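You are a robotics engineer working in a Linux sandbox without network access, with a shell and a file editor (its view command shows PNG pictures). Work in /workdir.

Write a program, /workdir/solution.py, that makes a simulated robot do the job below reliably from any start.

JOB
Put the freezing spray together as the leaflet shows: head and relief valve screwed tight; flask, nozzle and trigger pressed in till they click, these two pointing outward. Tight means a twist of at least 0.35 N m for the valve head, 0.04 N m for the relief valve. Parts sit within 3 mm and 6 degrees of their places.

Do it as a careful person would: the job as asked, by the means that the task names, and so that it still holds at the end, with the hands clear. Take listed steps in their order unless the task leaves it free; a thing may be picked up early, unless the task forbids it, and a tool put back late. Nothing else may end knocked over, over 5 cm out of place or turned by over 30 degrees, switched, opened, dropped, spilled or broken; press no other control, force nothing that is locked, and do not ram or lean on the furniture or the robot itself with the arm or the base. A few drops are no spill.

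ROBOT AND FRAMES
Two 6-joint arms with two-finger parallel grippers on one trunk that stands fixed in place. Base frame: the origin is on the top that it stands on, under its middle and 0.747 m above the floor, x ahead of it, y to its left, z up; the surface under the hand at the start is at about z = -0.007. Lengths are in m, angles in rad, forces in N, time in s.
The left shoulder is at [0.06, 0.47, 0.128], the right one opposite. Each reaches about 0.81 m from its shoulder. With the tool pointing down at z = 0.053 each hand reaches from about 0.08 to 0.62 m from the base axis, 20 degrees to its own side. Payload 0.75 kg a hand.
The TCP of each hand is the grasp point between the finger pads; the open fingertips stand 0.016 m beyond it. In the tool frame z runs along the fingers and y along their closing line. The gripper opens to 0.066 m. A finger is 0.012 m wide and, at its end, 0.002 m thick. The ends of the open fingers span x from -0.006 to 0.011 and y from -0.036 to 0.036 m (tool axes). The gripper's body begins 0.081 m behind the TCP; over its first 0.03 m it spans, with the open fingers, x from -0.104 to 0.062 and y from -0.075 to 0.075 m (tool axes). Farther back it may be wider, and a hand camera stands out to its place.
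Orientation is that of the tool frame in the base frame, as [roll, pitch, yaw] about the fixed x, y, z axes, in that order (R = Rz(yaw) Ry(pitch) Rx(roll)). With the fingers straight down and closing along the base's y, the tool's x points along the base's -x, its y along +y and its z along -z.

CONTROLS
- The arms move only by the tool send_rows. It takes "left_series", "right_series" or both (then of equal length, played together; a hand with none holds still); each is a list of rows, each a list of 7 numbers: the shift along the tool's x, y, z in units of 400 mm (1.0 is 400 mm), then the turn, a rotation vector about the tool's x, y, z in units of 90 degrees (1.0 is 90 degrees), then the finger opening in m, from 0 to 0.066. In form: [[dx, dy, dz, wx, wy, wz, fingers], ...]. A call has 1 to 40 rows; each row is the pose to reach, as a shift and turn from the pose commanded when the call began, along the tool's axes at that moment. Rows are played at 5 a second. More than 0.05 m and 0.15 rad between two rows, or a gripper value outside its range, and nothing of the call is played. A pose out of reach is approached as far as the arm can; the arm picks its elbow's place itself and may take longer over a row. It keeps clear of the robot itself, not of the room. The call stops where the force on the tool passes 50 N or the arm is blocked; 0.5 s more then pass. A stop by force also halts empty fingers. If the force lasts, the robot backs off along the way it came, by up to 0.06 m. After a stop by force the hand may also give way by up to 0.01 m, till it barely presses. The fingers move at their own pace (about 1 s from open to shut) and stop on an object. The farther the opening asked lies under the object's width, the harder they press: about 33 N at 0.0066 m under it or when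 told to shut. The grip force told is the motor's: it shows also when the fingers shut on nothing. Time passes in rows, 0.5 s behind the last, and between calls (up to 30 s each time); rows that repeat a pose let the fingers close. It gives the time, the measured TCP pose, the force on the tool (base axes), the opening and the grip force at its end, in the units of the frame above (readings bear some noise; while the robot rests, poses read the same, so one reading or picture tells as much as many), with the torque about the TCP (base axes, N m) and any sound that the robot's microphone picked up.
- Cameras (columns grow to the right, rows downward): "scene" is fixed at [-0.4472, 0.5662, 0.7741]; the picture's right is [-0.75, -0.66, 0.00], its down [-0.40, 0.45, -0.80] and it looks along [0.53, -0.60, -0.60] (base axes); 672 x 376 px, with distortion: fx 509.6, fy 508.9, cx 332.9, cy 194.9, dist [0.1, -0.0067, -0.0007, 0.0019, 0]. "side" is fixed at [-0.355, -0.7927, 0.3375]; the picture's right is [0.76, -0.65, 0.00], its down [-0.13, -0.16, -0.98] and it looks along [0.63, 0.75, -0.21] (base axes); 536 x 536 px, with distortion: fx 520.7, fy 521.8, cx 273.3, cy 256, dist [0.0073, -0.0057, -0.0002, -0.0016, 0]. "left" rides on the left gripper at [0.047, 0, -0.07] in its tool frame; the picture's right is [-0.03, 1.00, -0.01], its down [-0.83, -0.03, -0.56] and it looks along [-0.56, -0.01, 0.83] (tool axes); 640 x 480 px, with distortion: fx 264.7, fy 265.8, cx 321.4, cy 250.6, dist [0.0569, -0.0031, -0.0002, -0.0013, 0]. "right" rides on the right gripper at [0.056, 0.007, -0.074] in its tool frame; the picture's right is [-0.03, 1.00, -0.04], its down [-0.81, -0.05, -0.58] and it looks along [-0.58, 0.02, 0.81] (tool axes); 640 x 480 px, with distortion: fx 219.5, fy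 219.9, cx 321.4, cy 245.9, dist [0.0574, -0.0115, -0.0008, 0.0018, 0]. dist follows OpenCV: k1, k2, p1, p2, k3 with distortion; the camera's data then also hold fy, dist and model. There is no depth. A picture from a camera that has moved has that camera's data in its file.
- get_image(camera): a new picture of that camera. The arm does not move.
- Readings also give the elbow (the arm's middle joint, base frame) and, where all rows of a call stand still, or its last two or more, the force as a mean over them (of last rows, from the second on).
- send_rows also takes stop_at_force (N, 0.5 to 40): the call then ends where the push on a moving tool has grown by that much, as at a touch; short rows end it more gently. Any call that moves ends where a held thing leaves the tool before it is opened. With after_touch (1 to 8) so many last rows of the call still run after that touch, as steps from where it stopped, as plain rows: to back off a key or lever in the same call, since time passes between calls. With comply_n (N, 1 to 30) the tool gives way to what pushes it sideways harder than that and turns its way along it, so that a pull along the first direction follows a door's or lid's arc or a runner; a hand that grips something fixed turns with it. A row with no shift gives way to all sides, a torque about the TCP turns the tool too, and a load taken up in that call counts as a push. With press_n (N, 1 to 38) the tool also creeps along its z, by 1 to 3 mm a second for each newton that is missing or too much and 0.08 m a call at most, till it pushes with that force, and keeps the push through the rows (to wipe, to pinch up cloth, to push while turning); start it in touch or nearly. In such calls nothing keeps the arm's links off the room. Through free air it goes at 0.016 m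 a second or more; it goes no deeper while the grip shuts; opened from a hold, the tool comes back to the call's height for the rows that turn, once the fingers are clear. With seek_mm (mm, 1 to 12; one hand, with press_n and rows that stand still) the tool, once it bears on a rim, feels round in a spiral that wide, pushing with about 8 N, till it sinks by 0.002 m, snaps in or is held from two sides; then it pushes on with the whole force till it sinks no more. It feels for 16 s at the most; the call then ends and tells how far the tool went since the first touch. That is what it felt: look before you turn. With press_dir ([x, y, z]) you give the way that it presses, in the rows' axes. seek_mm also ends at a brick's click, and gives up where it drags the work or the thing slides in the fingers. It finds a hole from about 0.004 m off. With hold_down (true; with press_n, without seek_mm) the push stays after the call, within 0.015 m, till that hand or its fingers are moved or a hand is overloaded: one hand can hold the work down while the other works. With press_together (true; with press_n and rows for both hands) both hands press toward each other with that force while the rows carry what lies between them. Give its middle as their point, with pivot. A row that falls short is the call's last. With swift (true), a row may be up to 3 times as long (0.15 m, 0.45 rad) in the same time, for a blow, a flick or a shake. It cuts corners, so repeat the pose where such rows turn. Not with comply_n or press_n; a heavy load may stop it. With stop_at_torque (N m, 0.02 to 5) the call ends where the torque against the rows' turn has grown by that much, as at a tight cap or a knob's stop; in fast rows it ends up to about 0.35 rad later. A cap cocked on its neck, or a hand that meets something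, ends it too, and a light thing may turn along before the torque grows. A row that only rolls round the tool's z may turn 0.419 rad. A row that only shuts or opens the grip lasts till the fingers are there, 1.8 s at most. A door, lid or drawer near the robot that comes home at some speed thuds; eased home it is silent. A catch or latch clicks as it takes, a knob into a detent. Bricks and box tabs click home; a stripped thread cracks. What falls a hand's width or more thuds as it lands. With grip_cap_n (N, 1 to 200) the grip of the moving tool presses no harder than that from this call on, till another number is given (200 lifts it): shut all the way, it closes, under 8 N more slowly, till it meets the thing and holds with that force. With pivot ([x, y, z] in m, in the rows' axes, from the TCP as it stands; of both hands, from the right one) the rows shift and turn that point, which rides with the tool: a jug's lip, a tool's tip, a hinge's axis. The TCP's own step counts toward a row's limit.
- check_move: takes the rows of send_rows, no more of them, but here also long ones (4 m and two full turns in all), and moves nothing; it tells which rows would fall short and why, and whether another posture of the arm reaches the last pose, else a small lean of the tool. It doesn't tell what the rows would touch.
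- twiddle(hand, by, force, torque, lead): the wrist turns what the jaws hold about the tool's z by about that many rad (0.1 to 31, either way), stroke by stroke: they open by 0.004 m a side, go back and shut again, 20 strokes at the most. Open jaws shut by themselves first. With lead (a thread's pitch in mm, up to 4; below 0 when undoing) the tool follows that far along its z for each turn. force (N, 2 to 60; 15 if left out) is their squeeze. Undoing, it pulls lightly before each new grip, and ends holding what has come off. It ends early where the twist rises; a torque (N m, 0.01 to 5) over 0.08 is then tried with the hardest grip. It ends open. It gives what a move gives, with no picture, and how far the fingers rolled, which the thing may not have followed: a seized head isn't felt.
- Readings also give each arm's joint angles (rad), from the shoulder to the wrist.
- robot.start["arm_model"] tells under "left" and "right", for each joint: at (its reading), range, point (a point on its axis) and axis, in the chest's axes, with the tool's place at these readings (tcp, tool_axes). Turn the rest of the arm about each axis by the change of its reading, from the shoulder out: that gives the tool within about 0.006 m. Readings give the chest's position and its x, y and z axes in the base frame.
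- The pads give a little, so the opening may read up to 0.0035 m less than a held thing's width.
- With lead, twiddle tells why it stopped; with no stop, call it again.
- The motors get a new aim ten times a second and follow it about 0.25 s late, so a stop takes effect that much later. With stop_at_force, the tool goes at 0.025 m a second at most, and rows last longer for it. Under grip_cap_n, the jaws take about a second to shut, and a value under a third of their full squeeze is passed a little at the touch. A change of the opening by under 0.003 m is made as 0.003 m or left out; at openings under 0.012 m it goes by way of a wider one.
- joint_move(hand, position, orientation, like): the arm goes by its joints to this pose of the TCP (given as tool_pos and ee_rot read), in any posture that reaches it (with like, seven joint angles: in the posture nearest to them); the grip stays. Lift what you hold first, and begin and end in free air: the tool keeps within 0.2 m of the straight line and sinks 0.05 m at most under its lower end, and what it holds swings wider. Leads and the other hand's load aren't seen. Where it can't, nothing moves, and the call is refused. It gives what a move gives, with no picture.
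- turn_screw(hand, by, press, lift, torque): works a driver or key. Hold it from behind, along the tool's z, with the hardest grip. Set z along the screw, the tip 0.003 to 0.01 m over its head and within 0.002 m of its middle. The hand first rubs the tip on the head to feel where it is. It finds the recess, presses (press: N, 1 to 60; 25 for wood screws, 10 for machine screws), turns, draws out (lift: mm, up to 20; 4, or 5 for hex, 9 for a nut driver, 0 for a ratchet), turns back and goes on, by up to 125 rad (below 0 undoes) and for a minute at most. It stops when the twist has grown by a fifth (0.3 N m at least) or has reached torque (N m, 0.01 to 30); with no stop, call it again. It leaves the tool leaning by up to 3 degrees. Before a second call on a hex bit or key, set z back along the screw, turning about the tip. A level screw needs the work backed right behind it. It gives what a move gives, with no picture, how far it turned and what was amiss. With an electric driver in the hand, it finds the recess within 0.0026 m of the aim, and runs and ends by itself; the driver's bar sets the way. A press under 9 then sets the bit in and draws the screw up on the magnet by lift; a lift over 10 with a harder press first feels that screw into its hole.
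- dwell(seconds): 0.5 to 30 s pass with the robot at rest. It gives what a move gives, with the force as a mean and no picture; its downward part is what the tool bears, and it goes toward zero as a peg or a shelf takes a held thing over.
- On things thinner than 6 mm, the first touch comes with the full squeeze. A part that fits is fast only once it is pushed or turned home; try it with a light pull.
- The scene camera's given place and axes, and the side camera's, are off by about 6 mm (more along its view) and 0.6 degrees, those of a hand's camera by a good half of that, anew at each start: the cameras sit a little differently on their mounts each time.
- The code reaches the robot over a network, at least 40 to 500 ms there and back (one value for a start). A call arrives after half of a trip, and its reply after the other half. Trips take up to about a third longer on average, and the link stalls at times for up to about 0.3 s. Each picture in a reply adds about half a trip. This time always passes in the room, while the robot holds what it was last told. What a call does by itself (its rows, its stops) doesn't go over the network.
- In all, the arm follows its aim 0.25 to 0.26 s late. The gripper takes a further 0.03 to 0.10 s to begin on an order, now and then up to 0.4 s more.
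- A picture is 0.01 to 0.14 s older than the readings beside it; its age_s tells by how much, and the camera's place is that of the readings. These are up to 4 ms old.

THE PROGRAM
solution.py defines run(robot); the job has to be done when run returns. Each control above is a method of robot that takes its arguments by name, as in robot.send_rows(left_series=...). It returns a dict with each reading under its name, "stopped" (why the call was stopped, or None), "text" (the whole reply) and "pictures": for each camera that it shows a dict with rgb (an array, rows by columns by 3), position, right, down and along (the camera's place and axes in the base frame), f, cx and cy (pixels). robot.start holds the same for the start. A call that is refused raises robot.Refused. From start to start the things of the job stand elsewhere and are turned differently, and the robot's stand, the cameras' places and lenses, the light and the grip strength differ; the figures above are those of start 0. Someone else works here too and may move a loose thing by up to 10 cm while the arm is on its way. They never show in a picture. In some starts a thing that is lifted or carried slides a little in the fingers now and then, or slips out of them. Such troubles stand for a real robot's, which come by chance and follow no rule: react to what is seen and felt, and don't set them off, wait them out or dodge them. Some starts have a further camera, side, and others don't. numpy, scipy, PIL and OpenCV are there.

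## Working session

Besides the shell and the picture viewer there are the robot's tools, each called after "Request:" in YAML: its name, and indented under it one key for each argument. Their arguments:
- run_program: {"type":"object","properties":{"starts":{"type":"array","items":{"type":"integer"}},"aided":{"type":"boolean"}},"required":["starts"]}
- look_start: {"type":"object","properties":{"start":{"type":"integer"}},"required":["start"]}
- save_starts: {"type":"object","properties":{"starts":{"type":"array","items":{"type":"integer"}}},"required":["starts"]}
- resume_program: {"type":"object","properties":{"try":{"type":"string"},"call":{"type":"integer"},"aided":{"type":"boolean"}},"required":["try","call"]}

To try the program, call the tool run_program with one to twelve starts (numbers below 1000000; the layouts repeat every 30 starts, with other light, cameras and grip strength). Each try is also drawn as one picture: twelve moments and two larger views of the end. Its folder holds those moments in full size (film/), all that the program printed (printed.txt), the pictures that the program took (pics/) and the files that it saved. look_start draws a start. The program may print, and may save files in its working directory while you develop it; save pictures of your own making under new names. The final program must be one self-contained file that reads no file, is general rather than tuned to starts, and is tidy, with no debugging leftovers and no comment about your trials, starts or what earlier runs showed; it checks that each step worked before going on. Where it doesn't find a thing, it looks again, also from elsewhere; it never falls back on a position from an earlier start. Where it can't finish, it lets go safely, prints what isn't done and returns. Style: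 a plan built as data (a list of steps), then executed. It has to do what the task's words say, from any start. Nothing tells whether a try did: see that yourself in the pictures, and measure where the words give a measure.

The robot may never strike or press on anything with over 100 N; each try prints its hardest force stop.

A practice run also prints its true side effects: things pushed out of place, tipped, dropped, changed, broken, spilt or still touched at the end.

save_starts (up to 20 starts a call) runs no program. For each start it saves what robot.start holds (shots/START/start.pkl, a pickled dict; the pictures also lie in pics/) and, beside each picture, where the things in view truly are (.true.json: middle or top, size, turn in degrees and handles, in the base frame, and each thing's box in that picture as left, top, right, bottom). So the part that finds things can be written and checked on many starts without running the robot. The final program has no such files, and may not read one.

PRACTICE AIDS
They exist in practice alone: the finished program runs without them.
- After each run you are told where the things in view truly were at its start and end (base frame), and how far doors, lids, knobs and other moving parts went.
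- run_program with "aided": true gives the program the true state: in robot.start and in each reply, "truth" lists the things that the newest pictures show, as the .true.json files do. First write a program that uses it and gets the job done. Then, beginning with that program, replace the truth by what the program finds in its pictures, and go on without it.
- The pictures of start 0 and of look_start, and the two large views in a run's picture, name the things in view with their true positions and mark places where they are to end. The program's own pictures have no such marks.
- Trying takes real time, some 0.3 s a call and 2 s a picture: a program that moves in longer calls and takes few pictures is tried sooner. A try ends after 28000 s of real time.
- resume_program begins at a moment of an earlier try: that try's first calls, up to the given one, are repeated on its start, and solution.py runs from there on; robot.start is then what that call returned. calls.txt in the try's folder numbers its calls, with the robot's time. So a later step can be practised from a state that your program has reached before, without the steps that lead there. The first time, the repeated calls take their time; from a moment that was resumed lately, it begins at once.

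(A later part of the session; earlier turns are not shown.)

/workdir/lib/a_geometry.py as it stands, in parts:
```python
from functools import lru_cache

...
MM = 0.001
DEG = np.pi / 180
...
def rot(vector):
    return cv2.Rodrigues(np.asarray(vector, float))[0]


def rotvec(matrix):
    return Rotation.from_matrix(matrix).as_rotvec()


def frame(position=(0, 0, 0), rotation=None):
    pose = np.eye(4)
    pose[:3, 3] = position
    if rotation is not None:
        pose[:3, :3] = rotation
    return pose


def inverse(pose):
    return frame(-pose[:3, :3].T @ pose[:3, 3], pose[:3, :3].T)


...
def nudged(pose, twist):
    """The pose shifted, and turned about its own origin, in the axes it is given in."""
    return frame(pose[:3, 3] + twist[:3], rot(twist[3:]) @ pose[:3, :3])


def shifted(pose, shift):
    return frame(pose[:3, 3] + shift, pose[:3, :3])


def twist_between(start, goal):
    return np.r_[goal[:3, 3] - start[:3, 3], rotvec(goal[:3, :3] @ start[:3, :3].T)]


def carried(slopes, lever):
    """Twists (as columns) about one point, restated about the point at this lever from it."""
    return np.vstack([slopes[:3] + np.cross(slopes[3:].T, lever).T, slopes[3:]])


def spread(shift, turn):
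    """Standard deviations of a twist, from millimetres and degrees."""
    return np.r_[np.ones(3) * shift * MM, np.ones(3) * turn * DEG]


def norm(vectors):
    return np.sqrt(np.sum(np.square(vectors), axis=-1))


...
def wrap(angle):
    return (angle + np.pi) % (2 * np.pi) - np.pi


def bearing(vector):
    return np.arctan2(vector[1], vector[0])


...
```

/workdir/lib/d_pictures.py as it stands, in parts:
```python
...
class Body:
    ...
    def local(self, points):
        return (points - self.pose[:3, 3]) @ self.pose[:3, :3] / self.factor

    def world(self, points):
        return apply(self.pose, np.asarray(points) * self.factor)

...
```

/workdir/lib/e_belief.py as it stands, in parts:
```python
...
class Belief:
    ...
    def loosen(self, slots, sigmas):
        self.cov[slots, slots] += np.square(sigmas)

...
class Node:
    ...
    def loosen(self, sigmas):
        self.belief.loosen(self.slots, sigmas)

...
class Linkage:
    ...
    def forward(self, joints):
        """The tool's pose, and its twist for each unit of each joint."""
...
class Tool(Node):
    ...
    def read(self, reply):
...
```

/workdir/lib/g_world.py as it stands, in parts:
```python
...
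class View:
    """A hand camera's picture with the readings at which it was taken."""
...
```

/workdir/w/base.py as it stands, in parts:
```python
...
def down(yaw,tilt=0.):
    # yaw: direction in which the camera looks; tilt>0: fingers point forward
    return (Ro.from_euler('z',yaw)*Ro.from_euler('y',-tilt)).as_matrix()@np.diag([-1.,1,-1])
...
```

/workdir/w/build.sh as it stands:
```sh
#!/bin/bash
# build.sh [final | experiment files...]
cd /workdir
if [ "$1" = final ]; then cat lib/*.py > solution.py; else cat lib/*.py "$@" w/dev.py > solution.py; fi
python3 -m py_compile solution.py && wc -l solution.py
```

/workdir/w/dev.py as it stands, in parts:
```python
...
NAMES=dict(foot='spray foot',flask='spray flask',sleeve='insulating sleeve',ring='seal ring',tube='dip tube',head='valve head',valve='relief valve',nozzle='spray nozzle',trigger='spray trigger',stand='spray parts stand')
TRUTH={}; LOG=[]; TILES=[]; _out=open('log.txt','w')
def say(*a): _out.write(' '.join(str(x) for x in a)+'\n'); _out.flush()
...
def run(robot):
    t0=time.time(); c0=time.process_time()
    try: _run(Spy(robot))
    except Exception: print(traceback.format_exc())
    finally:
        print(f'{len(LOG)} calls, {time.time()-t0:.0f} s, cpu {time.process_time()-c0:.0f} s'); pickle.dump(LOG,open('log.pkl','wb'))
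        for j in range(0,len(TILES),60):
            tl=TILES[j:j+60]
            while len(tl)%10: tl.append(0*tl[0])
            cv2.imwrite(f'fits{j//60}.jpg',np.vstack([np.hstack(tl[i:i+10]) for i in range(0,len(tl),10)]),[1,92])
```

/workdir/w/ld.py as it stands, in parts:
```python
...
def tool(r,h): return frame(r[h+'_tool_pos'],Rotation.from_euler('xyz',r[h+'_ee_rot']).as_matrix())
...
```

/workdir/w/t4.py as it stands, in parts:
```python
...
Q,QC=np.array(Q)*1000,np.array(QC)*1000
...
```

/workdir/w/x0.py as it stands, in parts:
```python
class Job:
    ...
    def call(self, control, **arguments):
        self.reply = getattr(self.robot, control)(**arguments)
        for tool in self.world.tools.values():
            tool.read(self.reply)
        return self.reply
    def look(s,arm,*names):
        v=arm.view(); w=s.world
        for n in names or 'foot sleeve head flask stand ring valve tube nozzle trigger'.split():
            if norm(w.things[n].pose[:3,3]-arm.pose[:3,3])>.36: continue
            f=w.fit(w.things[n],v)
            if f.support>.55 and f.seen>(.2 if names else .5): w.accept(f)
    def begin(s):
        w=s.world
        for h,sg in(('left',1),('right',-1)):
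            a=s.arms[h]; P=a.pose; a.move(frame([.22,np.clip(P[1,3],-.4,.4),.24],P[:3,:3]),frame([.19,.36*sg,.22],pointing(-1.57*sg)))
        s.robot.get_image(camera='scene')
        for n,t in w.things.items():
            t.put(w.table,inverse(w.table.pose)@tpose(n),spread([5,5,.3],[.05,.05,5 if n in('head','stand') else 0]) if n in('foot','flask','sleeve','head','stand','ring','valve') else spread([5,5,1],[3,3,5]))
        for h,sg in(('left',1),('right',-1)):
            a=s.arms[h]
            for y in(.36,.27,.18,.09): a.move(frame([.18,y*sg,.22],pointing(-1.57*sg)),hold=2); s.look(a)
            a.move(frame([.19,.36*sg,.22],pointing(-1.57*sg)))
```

```bash
cd /workdir && cat >> w/t4.py <<'EOF'
im=np.full((1200,1700,3),255,np.uint8)
for j in range(6):
    e=(QC-Q)[:,j]; e=e-np.median(e); dq=np.r_[0,np.diff(Q[:,j])]
    for g in(-10,-5,0,5,10): cv2.line(im,(0,100+200*j-g*7),(1700,100+200*j-g*7),(220,220,220))
    for v,c in((e,(255,0,0)),(dq,(0,0,255))): cv2.polylines(im,[np.c_[np.arange(len(e))*1700/len(e),100+200*j-np.clip(v,-14,14)*7].astype(np.int32)],False,c,1,cv2.LINE_AA)
cv2.imwrite('w/a.png',im)
EOF
python3 w/t4.py 009_start0 0 999 012 | cut -c1-2400
```

```text
0 0>0.9(3.0) 0>0.1(2.9) 0>0.3(2.6) 0>0.4(2.2) 0>2.0(0.2) 0>-0.1(0.3) 0>-0.0(0.3) 0>0.0(0.3) 0>0.1(0.3) 0>0.1(0.2) 0>-0.6(0.8) 0>0.2(0.7) 0>0.0(0.7) 0>-0.2(0.9) 0>0.1(0.8) 0>0.5(0.4) 0>-0.2(0.5) 0>0.0(0.6) 0>-0.2(0.8) 0>0.1(0.7) 0>0.1(0.7) 0>0.4(0.3) 0>1.0(-0.7) 0>0.0(-0.7) 0>-0.2(-0.5) 0>-0.2(-0.3) 0>0.0(-0.3) 0>0.0(-0.3) 0>0.9(-1.2) 0>-0.1(-1.1) 0>0.1(-1.2) 0>0.1(-1.3) 0>-0.8(-0.5) 0>0.4(-1.0) 0>-0.1(-0.9) 0>0.2(-1.0) 0>0.0(-1.0) 0>-0.1(-0.9) 0>0.1(-1.0) 0>0.0(-1.0) 0>0.0(-1.0) 0>0.0(-1.0) 0>0.0(-1.0) 0>0.1(-1.1) 0>0.0(-1.1) 0>0.6(-1.6) 0>0.0(-1.6) 0>-0.0(-1.6) 0>-0.3(-1.3) 0>1.0(-2.4) 0>0.0(-2.4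) 0>-0.5(-1.8) 0>0.0(-1.8) 0>0.1(-1.8) 0>0.3(-2.1) 0>0.0(-2.1) 0>-0.3(-1.8) 0>0.1(-2.0) 0>0.1(-2.0) 0>0.0(-2.0) 0>0.2(-2.2) 0>-0.0(-2.2) 0>-0.1(-2.0) 0>0.0(-2.0) 0>-0.2(-1.9) 0>-0.2(-1.6) 0>0.0(-1.6) 0>0.0(-1.6) 0>0.6(-2.2) 0>0.2(-2.4) 0>-0.7(-1.8) 0>0.1(-1.9) 0>0.3(-2.2) 0>-0.0(-2.1) 0>0.0(-2.1) 0>0.0(-2.1) 0>0.0(-2.1) 0>0.0(-2.1) 0>0.0(-2.1) 0>0.0(-2.1) 0>0.0(-2.1) 0>0.0(-2.1) 0>0.0(-2.1) 0>0.0(-2.1) 0>0.0(-2.1) 0>0.0(-2.1) 0>0.0(-2.1) 0>0.0(-2.1) 0>0.0(-2.1) 0>0.0(-2.1) 0>-0.0(-2.1) 0>0.0(-2.1) 0>0.0(-2.1) 0>0.0(-2.1) 0>0.0(-2.1) 0>0.0(-2.1) 0>0.0(-2.1) 0>0.0(-2.1) 0>0.0(-2.1) 0>0.0(-2.1) 0>0.0(-2.1) 0>0.0(-2.1) 0>-0.0(-2.1) 0>0.0(-2.1) 0>0.0(-2.1) 0>0.0(-2.1) 0>0.0(-2.1) 0>-0.0(-2.1) 0>0.0(-2.1) 0>0.0(-2.1) 1>0.1(-0.9) 1>-0.2(0.6) 1>0.0(1.9) 1>0.0(3.3) 1>0.0(4.6) 1>0.9(5.0) 1>4.1(2.3) 1>0.0(3.6) 1>0.7(4.2) 1>1.3(4.3) 1>2.0(3.6) 1>2.6(2.3) 1>2.2(1.5) 1>0.0(2.8) 1>2.5(1.6) 1>0.0(2.9) 1>3.0(1.3) 1>2.5(0.1) 1>0.0(1.4) 1>0.0(2.8) 1>1.1(3.0) 1>1.1(3.2) 1>3.2(1.3) 1>0.0(2.6) 1>3.0(1.0) 0>-0.7(1.9) 0>0.7(1.4) 0>1.5(0.1) 0>0.4(-0.1) 0>0.9(-0.8) 0>-0.1(-0.5) 0>-0.2(-0.1) 0>0.4(-0.2) 0>-0.3(0.3) 0>0.0(0.5) 0>-0.4(1.1) 0>0.1(1.2) 0>-0.6(2.1) 0>0.9(1.4) 0>-0.4(2.1) 0>-0.8(3.1) 0>0.7(2.6) 0>0.0(2.8) 0>0.9(2.1) 0>-0.1(2.5) 0>-1.6(4.4) 0>1.4(3.2) 0>1.1(2.4) 0>-0.5(3.2) 0>0.6(2.8)
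1 2>0.7(-1.0) 2>0.3(0.7) 2>2.7(0.1) 2>0.8(1.3) 2>4.8(-1.4) 2>3.0(-2.3) 2>0.0(-0.3) 2>0.0(1.8) 2>4.6(-0.7) 2>1.7(-0.4) 2>0.8(0.8) 2>8.3(-5.4) 2>0.0(-3.3) 2>0.5(-1.8) 2>0.4(-0.0) 2>4.9(-2.8) 2>3.0(-3.7) 2>-0.0(-1.6) 2>2.7(-2.2) 2>1.5(-1.6) 2>0.3(0.2) 2>4.5(-2.2) 2>3.8(-3.9) 2>0.0(-1.8) 2>5.0(-4.8) 2>3.0(-5.7) 2>1.5(-5.1) 2>0.0(-3.0) 2>2.6(-3.4) 2>2.1(-3.5) 2>0.4(-1.7) 2>4.6(-4.2) 2>1.5(-3.6) 2>2.4(-3.9) 2>2.3(-4.0) 2>1.1(-2.9) 2>0.0(-0.8) 2>3.1(-1.8) 2>3.2(-2.8) 2>4.1(-4.8) 2>0.0(-2.6) 2>0.0(-0.5) 2>0.0(1.7) 2>7.8(-4.0) 2>0.0(-1.8) 2>3.2(-2.8) 2>0.0(-0.6) 2>3.8(-2.2) 2>3.8(-3.9) 2>5.9(-7.6) 2>0.0(-5.5) 2>3.6(-6.8) 2>0.0(-4.7) 2>3.0(-5.4) 2>4.4(-7.7) 2>0.0(-5.5) 2>3.9(-7.2) 2>0.7(-5.7) 2>0.4(-3.9) 2>4.2(-5.8) 2>3.8(-7.3) 2>3.8(-8.9) 2>-0.7(-6.0) 2>0.0(-3.8) 2>3.2(-4.7) 2>2.8(-5.3) 2>0.0(-3.0) 2>0.0(-0.8) 2>3.6(-2.1) 2>4.1(-4.0) 2>3.0(-4.8) 2>1.9(-4.4) 2>4.5(-6.7) 2>3.9(-8.3) 2>0.0(-6.1) 0>0.0(-6.1) 0>0.0(-6.1) 0>0.0(-6.1) 0>0.0(-6.1) 0>0.0(-6.1) 0>0.0(-6.1) 0>0.0(-6.1) 0>0.0(-6.1) 0>0.0(-6.1) 0>0.0(-6.1) 0>0.0(-6.1) 0>0.0(-6.1) 0>0.0(-6.1) 0>0.0(-6.1) 0>0.0(-6.1) 0>-0.0(-6.0) 0>0.0(-5.9) 0>0.0(-5.8) 0>0.0(-5.8) 0>0.0(-5.7) 0>0.0(-5.6) 0>0.0(-5.5) 0>0.0(-5.5) 0>0.0(-5.4) 0>0.0(-5.3) 0>0.0(-5.2) 0>0.0(-5.2) 0>-0.0(-5.1) 0>0.0(-5.0) 0>0.0(-4.9) 0>0.0(-4.9) 0>0.0(-4.8) 0>0.0(-4.7) 0>0.0(-4.6) 0>0.0(-4.6) -0>0.7(-5.3) -0>2.0(-7.3) -0>0.0(-7.3) 0>0.0(-7.3) 0>0.0(-7.3) 0>-0.0(-7.2) 0>-0.4(-6.8) 0>0.0(-6.8) 0>0.1(-6.9) 0>-0.6(-6.3) 0>-0.2(-6.1) 0>0.4(-6.4) 0>-2.1(-4.3) 0>0.0(-4.3) 0>0.0(-4.3) 0>0.0(-4.2) 0>0.2(-4.4) 0>-0.3(-4.1) 0>0.0(-4.0) 0>0.0(-4.0) 0>-0.1(-3.8) 0>-0.1(-3.6) 0>0.2(-3.8) 0>0.0(-3.7) 0>-0.1(-3.5) -11>1.0(-15.9) -11>-0.8(-26.4) -11>-0.4(-37.1) -11>-8.3(-39.8) -11>-10.8(-40.0) -11>-10.9(-40.0) -11>-11.2(-39.6) -11>-11.7(-38.6) -11>-8.5(-40.7) -11>-10.2(-41.1) -11>-12.6(-39.1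) -10>-9.7(-39.8) -10>-9.4(-40.8) -10>-12.6(-38.5) -10>-9.5(-39.3) -10>-11.5(-38.1) -10>-8.9(-39.4) -10>-14.3(-35.2) -10>-10.1(-35.2) -10>-10.2(-35.0) -10>-13.6(-31.5) -10>-7.7(-33.8) -10>-11.1(-32.7) -10>-10.1(-32.6) -10>-9.2(-33.3)
2 -3>-0.6(-16.5) -3>-0.8(-18.5) -3>-3.7(-17.6) -3>-0.8(-19.6) -3>-7.3(-15.2) -3>-3.8(-14.2) -3>-0.0(-17.0) -3>0.0(-19.9) -3>-7.3(-15.4) -3>-2.4(-15.9) -3>-0.5(-18.2) -3>-14.4(-6.7) -3>0.0(-9.5) -3>1.3(-13.7) -3>-0.2(-16.4) -3>-6.1(-13.2) -3>-3.2(-12.9) -3>0.0(-15.8) -3>-3.0(-15.7) -3>-2.1(-16.5) -3>-0.5(-19.0) -3>-6.6(-15.3) -3>-4.3(-13.9) -3>0.0(-16.9) -3>-9.7(-10.1) -3>-2.9(-10.1) -3>-0.5(-12.6) -3>0.0(-15.5) -3>-2.6(-15.9) -3>-4.4(-14.5) -3>0.1(-17.7) -3>-8.2(-12.5) -3>-4.5(-11.0) -3>-3.1(-10.9) -3>-2.2(-11.7) -3>-0.9(-13.9) -3>0.0(-16.9) -3>-3.1(-16.9) -3>-6.9(-13.0) -3>-4.6(-11.6) -3>0.0(-14.6) -3>0.0(-17.7) -3>0.0(-20.8) -3>-12.2(-11.7) -3>0.0(-14.8) -3>-2.6(-15.4) -3>0.0(-18.5) -3>-4.2(-17.5) -3>-7.2(-13.4) -3>-7.6(-9.0) -3>0.0(-12.1) -3>-7.2(-8.1) -3>1.3(-12.6) -3>-6.0(-9.8) -3>-5.8(-7.2) -3>0.0(-10.4) -3>-3.1(-10.5) -3>-2.1(-11.7) -3>-0.2(-14.7) -3>-7.5(-10.5) -3>-4.5(-9.2) -3>-8.0(-4.5) -3>0.7(-8.5) -3>0.0(-11.8) -3>-3.0(-12.1) -3>-5.1(-10.3) -3>0.0(-13.6) -3>0.0(-16.9) -3>-2.7(-17.6) -3>-7.5(-13.4) -3>-5.5(-11.3) -3>-3.5(-11.1) -3>-4.5(-10.0) -3>-6.9(-6.5) -3>0.0(-9.9) 0>0.0(-9.9) 0>0.0(-9.9) 0>0.0(-9.9) 0>0.0(-9.9) 0>0.0(-9.9) 0>0.0(-9.9) 0>0.0(-9.9) 0>0.0(-9.9) -0>-0.0(-9.9) 0>0.0(-9.9) 0>0.0(-9.9) 0>0.0(-9.9) 0>0.0(-9.9) 0>0.0(-9.9) 0>0.0(-9.9) -0>0.0(-10.1) -0>0.0(-10.2) -0>0.0(-10.3) -0>0.0(-10.4) -0>0.0(-10.5) -0>0.0(-10.6) -0>0.0(-10.7) -0>0.0(-10.8) -0>0.0(-11.0) -0>0.0(-11.1) -0>0.0(-11.2) -0>0.0(-11.3) -0>-0.0(-11.4) -0>0.0(-11.5) -0>0.0(-11.6) -0>0.0(-11.8) -0>0.0(-11.9) -0>-0.3(-11.7) -0>0.0(-11.8) -0>0.0(-11.9) 0>-2.1(-9.8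) 0>-1.6(-8.1) 0>0.0(-8.1) -0>0.0(-8.2) -0>0.0(-8.2) -0>0.1(-8.2) -0>0.5(-8.8) -0>0.0(-8.8) -0>-0.1(-8.7) -0>0.6(-9.3) -0>0.9(-10.3) -0>-0.6(-9.7) -0>2.8(-12.6) -0>0.0(-12.7) -0>-0.4(-12.3) -0>0.0(-12.4) -0>0.7(-13.1) -0>0.1(-13.3) -0>0.0(-13.4) -0>0.0(-13.5) -0>0.5(-14.0) -0>0.1(-14.3) -0>-0.6(-13.7) -0>0.0(-13.8) -0>-0.5(-13.4) 17>5.2(-1.6) 17>16.8(-1.6) 16>17.5(-2.6) 16>16.6(-3.0) 16>16.8(-3.9) 16>13.4(-1.6) 16>14.2(-0.3) 15>19.2(-4.1) 15>8.6(2.4) 15>15.1(2.2) 15>16.7(0.1) 15>13.8(0.8) 14>13.3(1.8) 14>14.0(1.9) 14>12.2(3.7) 14>17.7(-0.2) 14>9.6(3.9) 14>18.2(-0.8) 13>16.1(-3.5) 13>14.9(-5.1) 13>14.4(-6.4) 13>9.9(-3.4) 13>12.8(-3.4) 13>9.8(-0.6) 13>13.3(-1.3)
```

View /workdir/w/a.png

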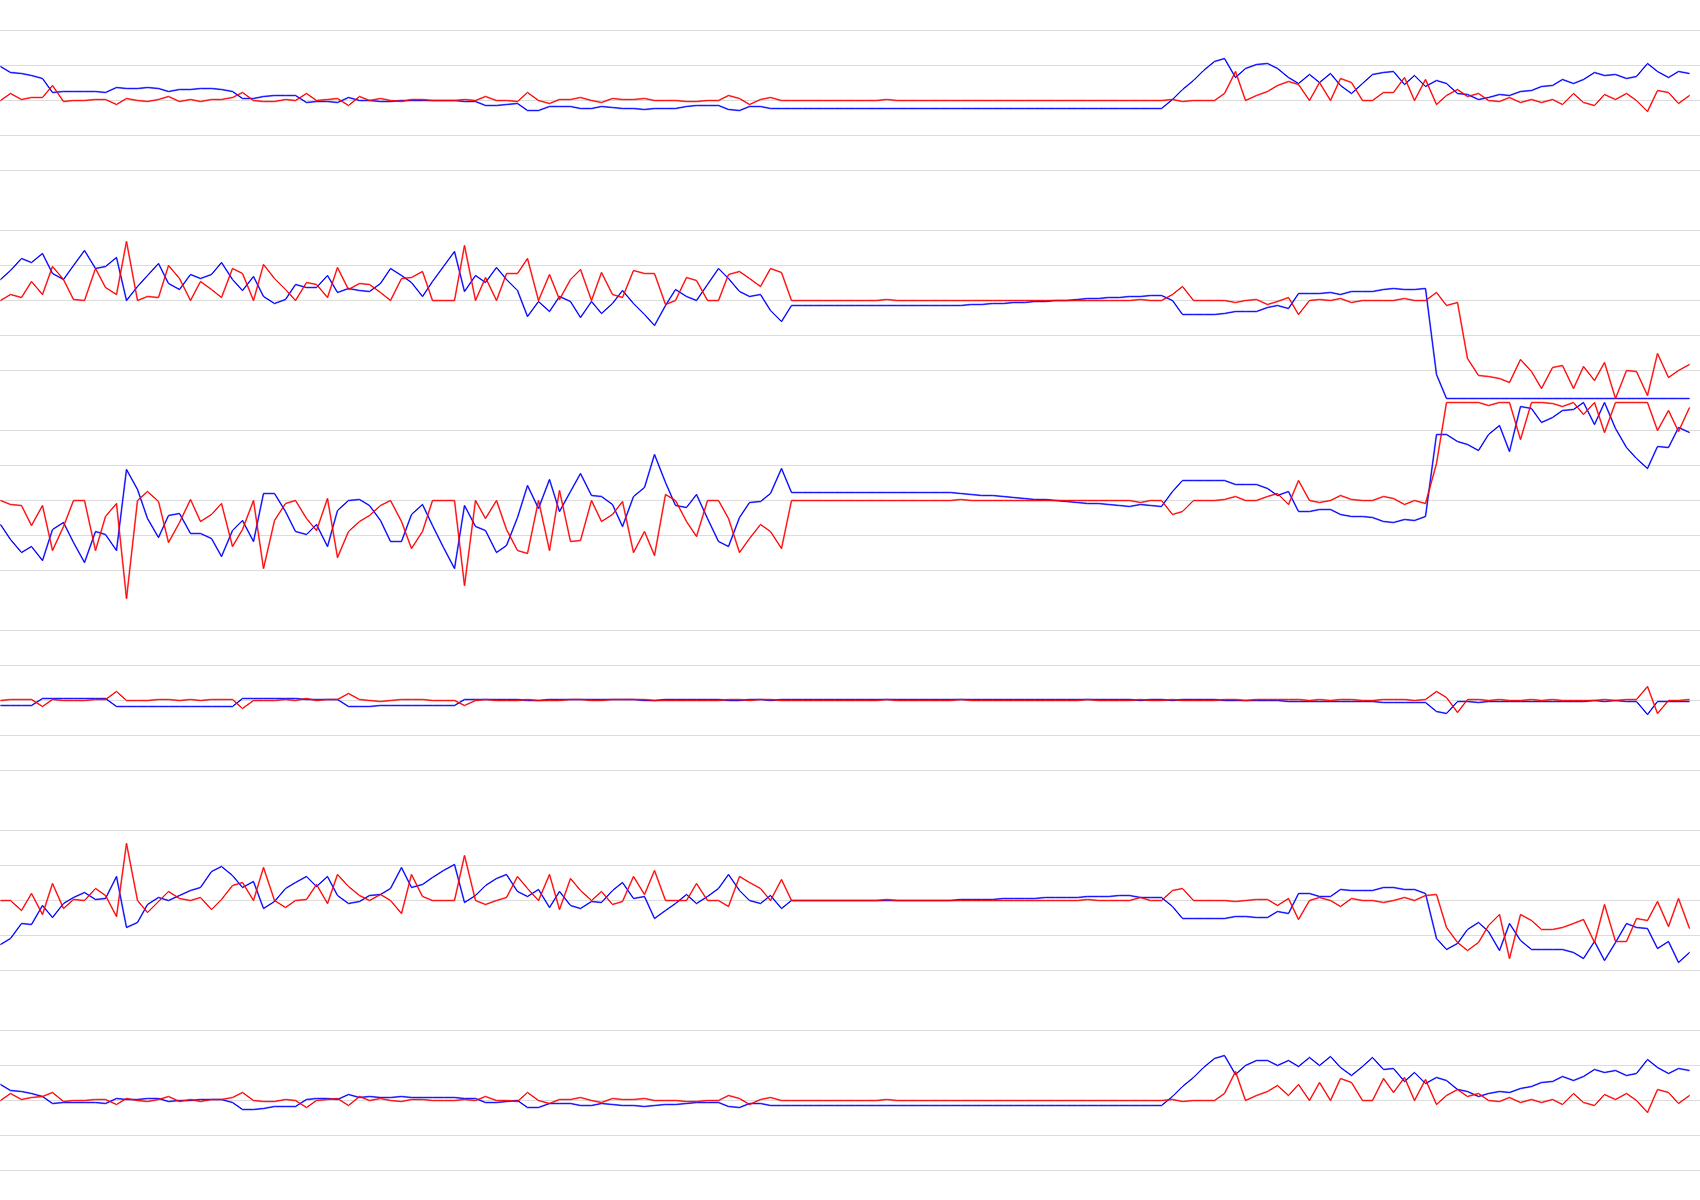

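View /workdir/w/lay.png

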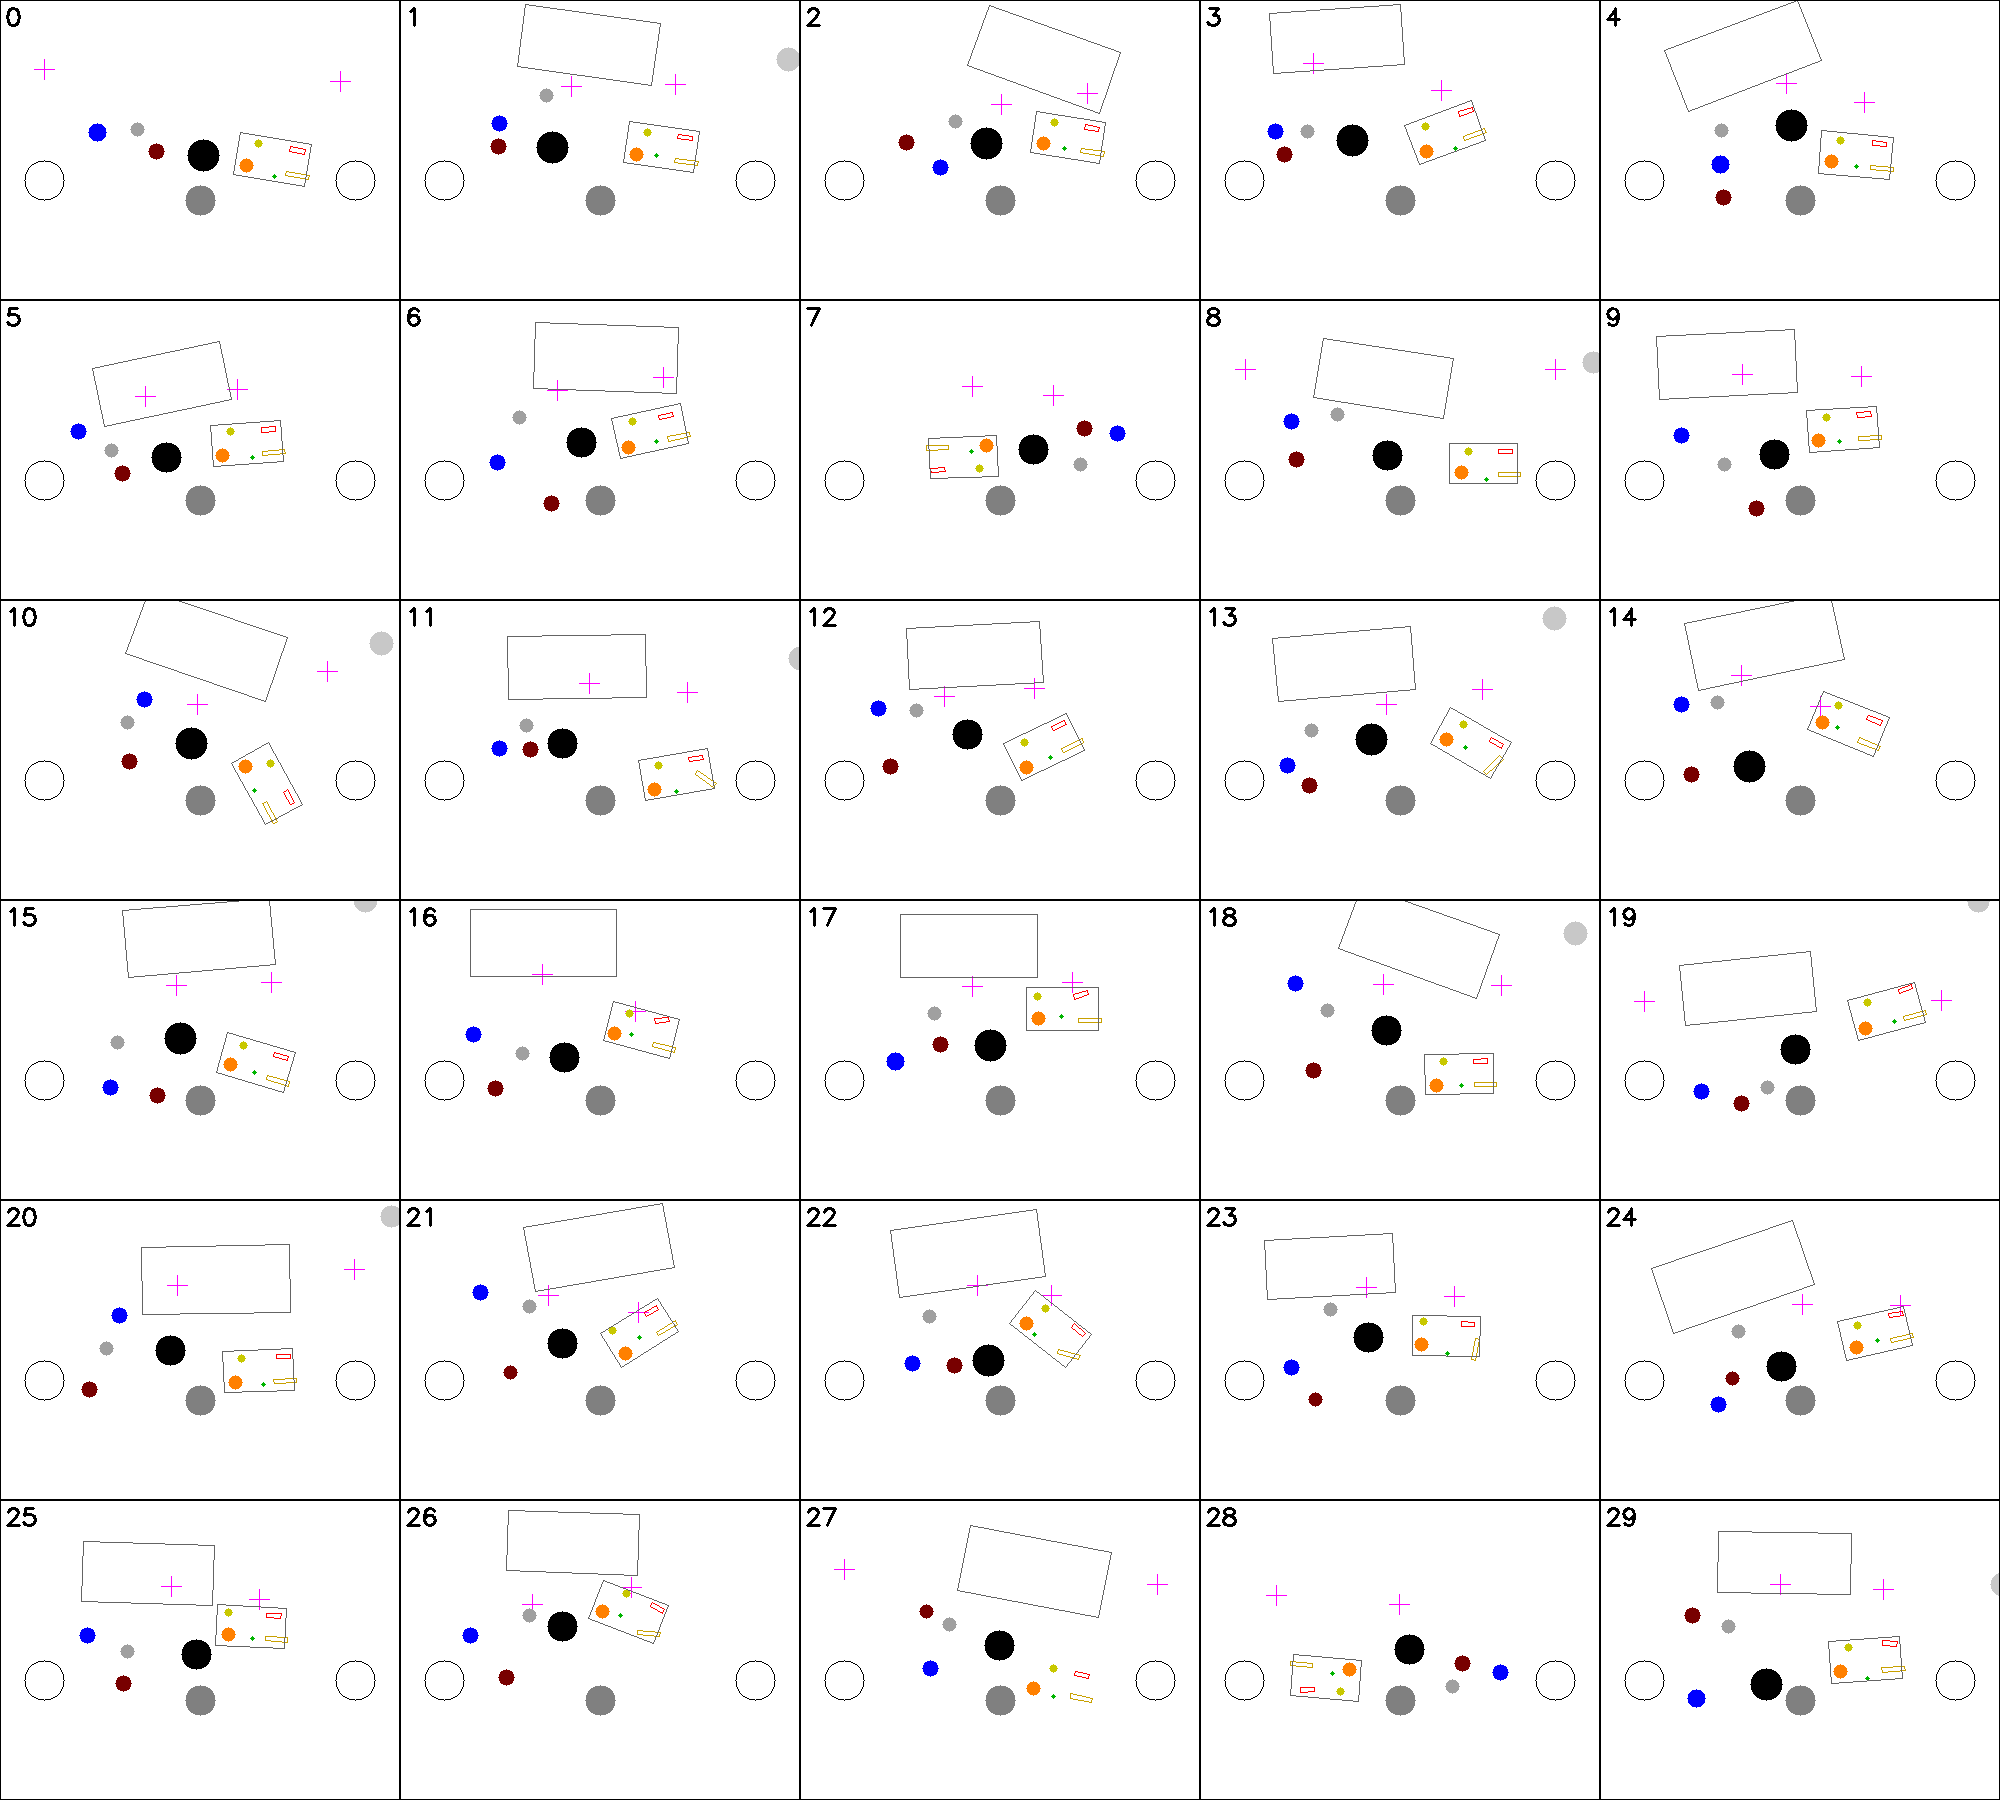

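```bash
cd /workdir && cat w/lay.py | head -30
```

```text
import json,glob,pickle,numpy as np,cv2
tiles=[]
for i in range(30):
    T={}
    for f in glob.glob(f'shots/{i}/pics/*.true.json'):
        for t in json.load(open(f))['things']: T[t['name']]=t
    d=pickle.load(open(f'shots/{i}/start.pkl','rb'))
    P=d['pictures']
    from scipy.spatial.transform import Rotation as Ro
    s=''
    for h in('left','right'):
        R=Ro.from_euler('xyz',d[h+'_ee_rot']).as_matrix()
        s+=f" {np.round(d[h+'_tool_pos'],2)} f{P[h]['f']:.0f} {np.round(R.T@(P[h]['position']-d[h+'_tool_pos'])*1000).astype(int)} {np.round(R.T@P[h]['along'],2)}"
    print(i,'side' in P,s,[n for n in T if not any(k in n for k in('spray','tub','valve','ring','sleeve','leaflet'))], len(T))
    im=np.full((300,400,3),255,np.uint8)
    def px(p): return (int(200-p[1]*330),int(200-p[0]*330))
    cv2.circle(im,px((0,0)),15,(128,128,128),-1)
    for y in(.47,-.47): cv2.circle(im,px((.06,y)),20,(0,0,0),1)
    for h in('left','right'): cv2.drawMarker(im,px(d[h+'_tool_pos']),(255,0,255))
    col={'spray foot':(0,0,0),'insulating sleeve':(255,0,0),'seal ring':(0,128,255),'dip tube':(0,200,200),'spray flask':(160,160,160),'valve head':(0,0,120),'relief valve':(0,180,0),'spray nozzle':(0,160,200),'spray trigger':(0,0,255)}
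    for n,t in T.items():
        c=np.array(t['centre']); sz=t.get('size',[.045,.045])
        if abs(sz[0]-sz[1])<.005: cv2.circle(im,px(c),int(sz[0]*165),col.get(n,(200,200,200)),-1)
        else:
            a=np.radians(t['yaw']);u=np.array([np.cos(a),np.sin(a)]);v=np.array([-u[1],u[0]])
            cv2.polylines(im,[np.array([px(c[:2]+u*sz[0]/2*i+v*sz[1]/2*j) for i,j in((1,1),(1,-1),(-1,-1),(-1,1))])],True,col.get(n,(100,100,100)),1)
    cv2.putText(im,str(i),(5,25),0,.8,(0,0,0),2); cv2.rectangle(im,(0,0),(399,299),(0,0,0))
    tiles.append(im)
cv2.imwrite('w/lay.png',np.vstack([np.hstack(tiles[r*5:r*5+5]) for r in range(6)]))
```

```bash
cd /workdir && sed -i 's/^from functools import lru_cache/from functools import lru_cache\nfrom itertools import product/' lib/a_geometry.py && cat > lib/h_arm.py <<'EOF'


# ---------------------------------------------------------------- the arms

class Setback(Exception):
    """A step did not go as planned."""


def pointing(yaw, tilt=0.0):
    """The tool's axes with the camera facing yaw and the fingers tilted that way from down."""
    return rot(Z * yaw) @ rot(-Y * tilt) @ np.diag([-1.0, 1.0, -1.0])


class Arm:
    """Moves a hand to true poses, aiming past each joint's sag and friction."""

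    FRICTION = np.array([2.4, 13, 6, 2, 2.8, 2]) * 1e-3
    SCATTER = np.array([1.2, 2.5, 4, 0.8, 2.2, 1.2]) * 1e-3
    STIFFNESS = np.array([200, 290, 450, 60, 60, 20])

    def __init__(self, job, side):
        self.job, self.side = job, side
        self.tool = job.world.tools[side]
        self.aim, self.fingers = self.tool.joints, self.tool.opening
        self.bias = np.zeros(6)
        self.inward = -np.sign(self.tool.shoulder[1]) * np.pi / 2

    @property
    def pose(self):
        return self.tool.pose

    def reading(self, name):
        return np.array(self.job.reply[f"{self.side}_{name}"])

    def joints_for(self, goal):
        joints = self.tool.joints_for(goal)
        if joints is None:
            raise Setback(f"the {self.side} arm does not reach")
        return joints

    def aim_for(self, joints, change, force=0.0):
        """The aim that leaves the joints here after a change, pressing down with a force."""
        lift = self.tool.linkage.forward(joints)[1][2]
        lever = abs(lift[1])
        sag = np.array([0, 0.06 * lever - 0.006, 0.016 * lever, 0, 0, 0]) + self.bias
        friction = self.FRICTION + np.array([0, 0.018 * (lever - 0.3), 0, 0, 0, 0])
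        sense = np.sign(change) * (abs(change) > 0.0005)
        return joints - sag + sense * friction - lift * force / self.STIFFNESS

    def send(self, aims, **options):
        """Play joint aims as rows."""
        for first in range(0, len(aims), 40):
            back = inverse(self.tool.linkage.forward(self.aim)[0])
            steps = [back @ self.tool.linkage.forward(aim)[0] for aim in aims[first:first + 40]]
            rows = [np.r_[s[:3, 3] / 0.4, rotvec(s[:3, :3]) / (np.pi / 2), self.fingers].tolist()
                    for s in steps]
            reply = self.job.call("send_rows", **{self.side + "_series": rows}, **options)
            self.aim = aims[first + len(rows) - 1]
            if reply["stopped"]:
                self.aim = self.tool.joints
                raise Setback(reply["stopped"])

    def anchor(self):
        """Give the arm an absolute aim where it stands, so that later rows start from a known one."""
        self.aim = self.aim_for(self.tool.joints, np.zeros(6))
        pose = self.tool.linkage.forward(self.aim)[0]
        self.job.call("joint_move", hand=self.side, position=pose[:3, 3].tolist(),
                      orientation=Rotation.from_matrix(pose[:3, :3]).as_euler("xyz").tolist(),
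                      like=np.insert(self.aim, 2, 0).tolist())

    def move(self, *goals, step=0.033):
        """Go through the goals along straight lines."""
        aims, pose, joints = [], self.pose, self.tool.joints
        for goal in goals:
            way = twist_between(pose, goal)
            count = int(max(norm(way[:3]) / step, norm(way[3:]) / 0.09)) + 1
            for i in range(count):
                before, joints = joints, self.joints_for(nudged(pose, way * (i + 1) / count))
                aims.append(self.aim_for(joints, (joints - before) * count))
            pose = goal
        self.send(aims + aims[-1:] * 2)

    def correction(self, goal, lever, leeway):
        """A small joint change toward the goal by as few joints as will do, and the miss."""
        reach, weights = self.pose[:3, 2] * lever, 1 / leeway[:, None]
        miss = (weights * carried(twist_between(self.pose, goal)[:, None], reach))[:, 0]
        slopes = weights * carried(self.tool.jacobian, reach)
        options = []
        for moving in product((0, 1), repeat=6):
            used = slopes * moving
            change = np.linalg.lstsq(used, miss, rcond=1e-3)[0]
            options.append((norm(used @ change - miss) ** 2 + np.sum((used * self.SCATTER) ** 2) / 2,
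                            change))
        return min(options, key=lambda option: option[0])[1], norm(miss)

    def settle(self, goal, lever=0.0, leeway=spread([0.5, 0.5, 1.5], 0.8)):
        """Ease a point this far along the fingers onto its goal."""
        if self.correction(goal, lever, spread(6, 2))[1] > 1:
            self.move(goal, step=0.02)
        for _ in range(8):
            change, miss = self.correction(goal, lever, leeway)
            if miss < 1.2 or not change.any():
                return
            joints = self.tool.joints + change
            self.send([self.aim_for(joints, change)] * 2)
            self.bias = np.clip(self.bias + 0.3 * (self.tool.joints - joints), -0.012, 0.012)

    def grip(self, opening, **options):
        self.fingers = float(np.clip(opening, 0, 0.066))
        self.send([self.aim] * 3, **options)

    def view(self):
        data = self.job.robot.get_image(camera=self.side)["pictures"][self.side]
        return View(self.tool, self.job.reply, data)
EOF
python3 - <<'EOF'
s=open('/workdir/w/x0.py').read()
s=s.replace("a=s.arms[h]; P=a.pose;","a=s.arms[h]; a.anchor(); P=a.pose;")
s+='''
    def at(s,*p): return frame(np.array(p)*s.world.scale*MM)
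    def take(s,a,n,z,width,yaw=None,shut=0.,gap=.016,**kw):
        t=s.world.things[n]; yaw=a.inward-bearing(t.pose[:3,0]) if yaw is None else yaw
        G=s.at(0,0,z)@frame(rotation=pointing(yaw))@frame([-.003,0,0]); g=t.pose@G
        s.transit(a,shifted(g,.075*Z)); a.grip(width*s.world.scale*MM+gap); s.look(a); g=t.pose@G
        a.settle(shifted(g,.04*Z)); s.look(a,n); g=t.pose@G
        a.settle(shifted(g,.025*Z)); a.move(shifted(g,.003*Z),step=.008); a.settle(g); s.look(a,n); say('grasp miss',twist_between(t.pose@G,a.pose)/spread(1,1))
        a.grip(shut,**kw); t.put(a.tool,inverse(a.pose)@t.pose,spread([1,1,1],[1,2,1.5])); s.look(a,n)
        a.move(shifted(g,.03*Z),step=.008); s.look(a,n); say('in hand',twist_between(inverse(G),t.local)/spread(1,1),TRUTH[NAMES[n]])
    def transit(s,a,g,z=.21):
        P=a.pose; a.move(shifted(P,Z*max(0,z-P[2,3])),shifted(g,Z*max(0,z-g[2,3])),g)
    def park(s,a): s.transit(a,frame([.19,-.36*np.sign(a.inward),.22],pointing(a.inward)))
    def goal(s,a,n,seat,yaw):
        t=s.world.things[n]; g=seat@inverse(t.local)
        return g if yaw is None else seat@frame(rotation=rot(Z*wrap(yaw-bearing(-g[:3,0]))))@inverse(t.local)
    def put(s,a,n,on,at,entry,force,yaw='in',turn=0,z=.21):
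        w=s.world; t=w.things[n]; b=w.things[on]; yaw=a.inward if yaw=='in' else yaw; S=s.at(*at)@frame(rotation=rot(Z*turn)); e=entry*MM*w.scale
        G=lambda:s.goal(a,n,b.pose@S,yaw); g=G(); lever=t.local[2,3]; stack=[m for m in s.stack]
        s.transit(a,shifted(g,Z*(e+.012)+g[:3,0]*.04+g[:3,1]*.03),z); s.look(a,*stack,n)
        a.settle(shifted(G(),Z*(e+.006)),lever); s.look(a,*stack,n); g=G()
        a.settle(shifted(g,Z*(e+.003)),lever); F=0
        for i in range(40):
            h=a.pose[2,3]-g[2,3]; tg=shifted(g,Z*(h-(.003 if h>e-.006 or h<.014 else .01)))
            ch,_=a.correction(tg,lever,spread([.5,.5,.7],.8)); a.send([a.aim_for(a.tool.joints+ch,ch,F)]*3)
            m=twist_between(b.pose@S,t.pose); say('sink',n,F,m[:3]*1000,twist_between(g,a.pose)[3:]/DEG)
            if h-(a.pose[2,3]-g[2,3])<.001:
                if F>=force: break
                F+=5
        s.look(a,*stack,n); say(TRUTH[NAMES[n]],TRUTH[NAMES[on]])
        a.send([a.aim_for(a.tool.joints,np.zeros(6))]*2); s.S=S,b
    def let_go(s,a,n,op=.066):
        t=s.world.things[n]; S,b=s.S; a.grip(op); S=S@frame(rotation=rot(Z*bearing((inverse(b.pose@S)@t.pose)[:3,0])))
        t.put(b,S,spread([.7,.7,4],[1,1,3])); s.world.things['foot'].loosen(spread([1,1,0],0)); s.stack.append(n)
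        a.move(shifted(a.pose,Z*max(.03,.18-a.pose[2,3])),step=.01); s.look(a,*s.stack); say('seated',twist_between(S,t.local)/spread(1,1),TRUTH[NAMES[n]])
'''
open('/workdir/w/x0.py','w').write(s)
EOF
cat > w/x1.py <<'EOF'
def run(robot):
    j=Job(robot); j.begin(); A,B=j.arms['left'],j.arms['right']; j.stack=['foot']
    j.take(A,'flask',126,34); j.put(A,'flask','foot',(0,0,8),18,25,z=.22); j.let_go(A,'flask')
    j.take(A,'sleeve',73,55); j.put(A,'sleeve','flask',(0,0,18),87,0,z=.225); j.let_go(A,'sleeve'); j.park(A)
    j.take(B,'ring',14,46.6,shut=.0435,gap=.012); j.put(B,'ring','flask',(0,0,105),22,0); j.let_go(B,'ring')
    j.take(B,'tube',114,13); j.put(B,'tube','flask',(0,0,34.3),93,0,z=.255); j.let_go(B,'tube',.03); j.park(B)
    j.take(A,'head',30,52); j.put(A,'head','flask',(0,0,109),18,0)
EOF
w/build.sh w/x0.py w/x1.py
```

```text
1036 solution.py
```

Request:
run_program:
  starts: [0]
  aided: true

```text
start 0: the program ran to its end; ended at 14 s after 5 calls; force stops 0; side effects: none; picture: runs/010_start0/film.png
truly, at the start (base frame, m): spray foot middle [0.134, -0.01, 0.006], turned -97.0 degrees; insulating sleeve middle [0.205, 0.312, 0.031], turned -121.0 degrees; seal ring middle [0.104, -0.141, 0.011]; dip tube middle [0.171, -0.178, 0.057], turned -103.0 degrees; spray flask middle [0.213, 0.189, 0.056], turned -133.0 degrees; valve head middle [0.148, 0.131, 0.018], turned -88.0 degrees; relief valve middle [0.07, -0.227, 0.017], turned -145.0 degrees; spray nozzle middle [0.074, -0.296, 0.041], turned -100.0 degrees; spray trigger middle [0.15, -0.296, 0.037], turned 80.0 degrees; drying beads tub middle [0.449, -0.695, 0.038], turned -134.0 degrees; spray parts stand middle [0.123, -0.22, 0.045], turned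 -100.0 degrees
truly, at the end (base frame, m): spray foot middle [0.134, -0.01, 0.006], turned -97.0 degrees; insulating sleeve middle [0.205, 0.312, 0.031], turned -121.0 degrees; seal ring middle [0.104, -0.141, 0.011]; dip tube middle [0.171, -0.178, 0.057], turned -103.0 degrees; spray flask middle [0.213, 0.189, 0.056], turned -133.0 degrees; valve head middle [0.148, 0.131, 0.018], turned -88.0 degrees; relief valve middle [0.07, -0.227, 0.017], turned -145.0 degrees; spray nozzle middle [0.074, -0.296, 0.041], turned -100.0 degrees; spray trigger middle [0.15, -0.296, 0.037], turned 80.0 degrees; spray parts stand middle [0.123, -0.22, 0.045], turned -100.0 degrees; leaflet middle [0.443, 0.026, 0.123], turned -84.0 degrees
Traceback (most recent call last):
  File "solution.py", line 1029, in run
    try: _run(Spy(robot))
         ~~~~^^^^^^^^^^^^
  File "solution.py", line 972, in run
    j=Job(robot); j.begin(); A,B=j.arms['left'],j.arms['right']; j.stack=['foot']
                  ~~~~~~~^^
  File "solution.py", line 934, in begin
    for y in(.36,.27,.18,.09): a.move(frame([.18,y*sg,.22],pointing(-1.57*sg)),hold=2); s.look(a)
                               ~~~~~~^^^^^^^^^^^^^^^^^^^^^^^^^^^^^^^^^^^^^^^^^^^^^^^^^
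TypeError: Arm.move() got an unexpected keyword argument 'hold'

6 calls, 9 s, cpu 0 s
```

```bash
cd /workdir && sed -i 's/,hold=2)/)/' w/x0.py && sed -i 's/print(traceback.format_exc())/say(traceback.format_exc()); print("CRASH",traceback.format_exc()[-200:])/' w/dev.py && w/build.sh w/x0.py w/x1.py
```

```text
1036 solution.py
```

Request:
run_program:
  starts: [0]
  aided: true

```text
start 0: the program ran to its end; ended at 171 s after 139 calls; force stops 0; side effects: w cryo seal is still touched; picture: runs/011_start0/film.png
truly, at the start (base frame, m): spray foot middle [0.134, -0.01, 0.006], turned -97.0 degrees; insulating sleeve middle [0.205, 0.312, 0.031], turned -121.0 degrees; seal ring middle [0.104, -0.141, 0.011]; dip tube middle [0.171, -0.178, 0.057], turned -103.0 degrees; spray flask middle [0.213, 0.189, 0.056], turned -133.0 degrees; valve head middle [0.148, 0.131, 0.018], turned -88.0 degrees; relief valve middle [0.07, -0.227, 0.017], turned -145.0 degrees; spray nozzle middle [0.074, -0.296, 0.041], turned -100.0 degrees; spray trigger middle [0.15, -0.296, 0.037], turned 80.0 degrees; drying beads tub middle [0.449, -0.695, 0.038], turned -134.0 degrees; spray parts stand middle [0.123, -0.22, 0.045], turned -100.0 degrees
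truly, at the end (base frame, m): spray foot middle [0.133, -0.009, 0.006], turned -93.0 degrees; insulating sleeve middle [0.329, -0.034, 0.021], turned 175.0 degrees; seal ring middle [0.105, -0.144, 0.024]; dip tube middle [0.169, -0.175, 0.057], turned -97.0 degrees; spray flask middle [0.133, -0.009, 0.065], turned -131.0 degrees; valve head middle [0.143, 0.138, 0.018], turned -82.0 degrees; relief valve middle [0.075, -0.235, 0.017], turned -139.0 degrees; spray nozzle middle [0.086, -0.303, 0.041], turned -94.0 degrees; spray trigger middle [0.162, -0.295, 0.037], turned 86.0 degrees; spray parts stand middle [0.126, -0.223, 0.045], turned -94.0 degrees; leaflet middle [0.443, 0.026, 0.123], turned -84.0 degrees
CRASH   File "solution.py", line 850, in send
    raise Setback(reply["stopped"])
<run_path>.Setback: stopped in row 4 (right hand): the held thing left the tool; the commanded pose is now the measured one

140 calls, 183 s, cpu 8 s
```

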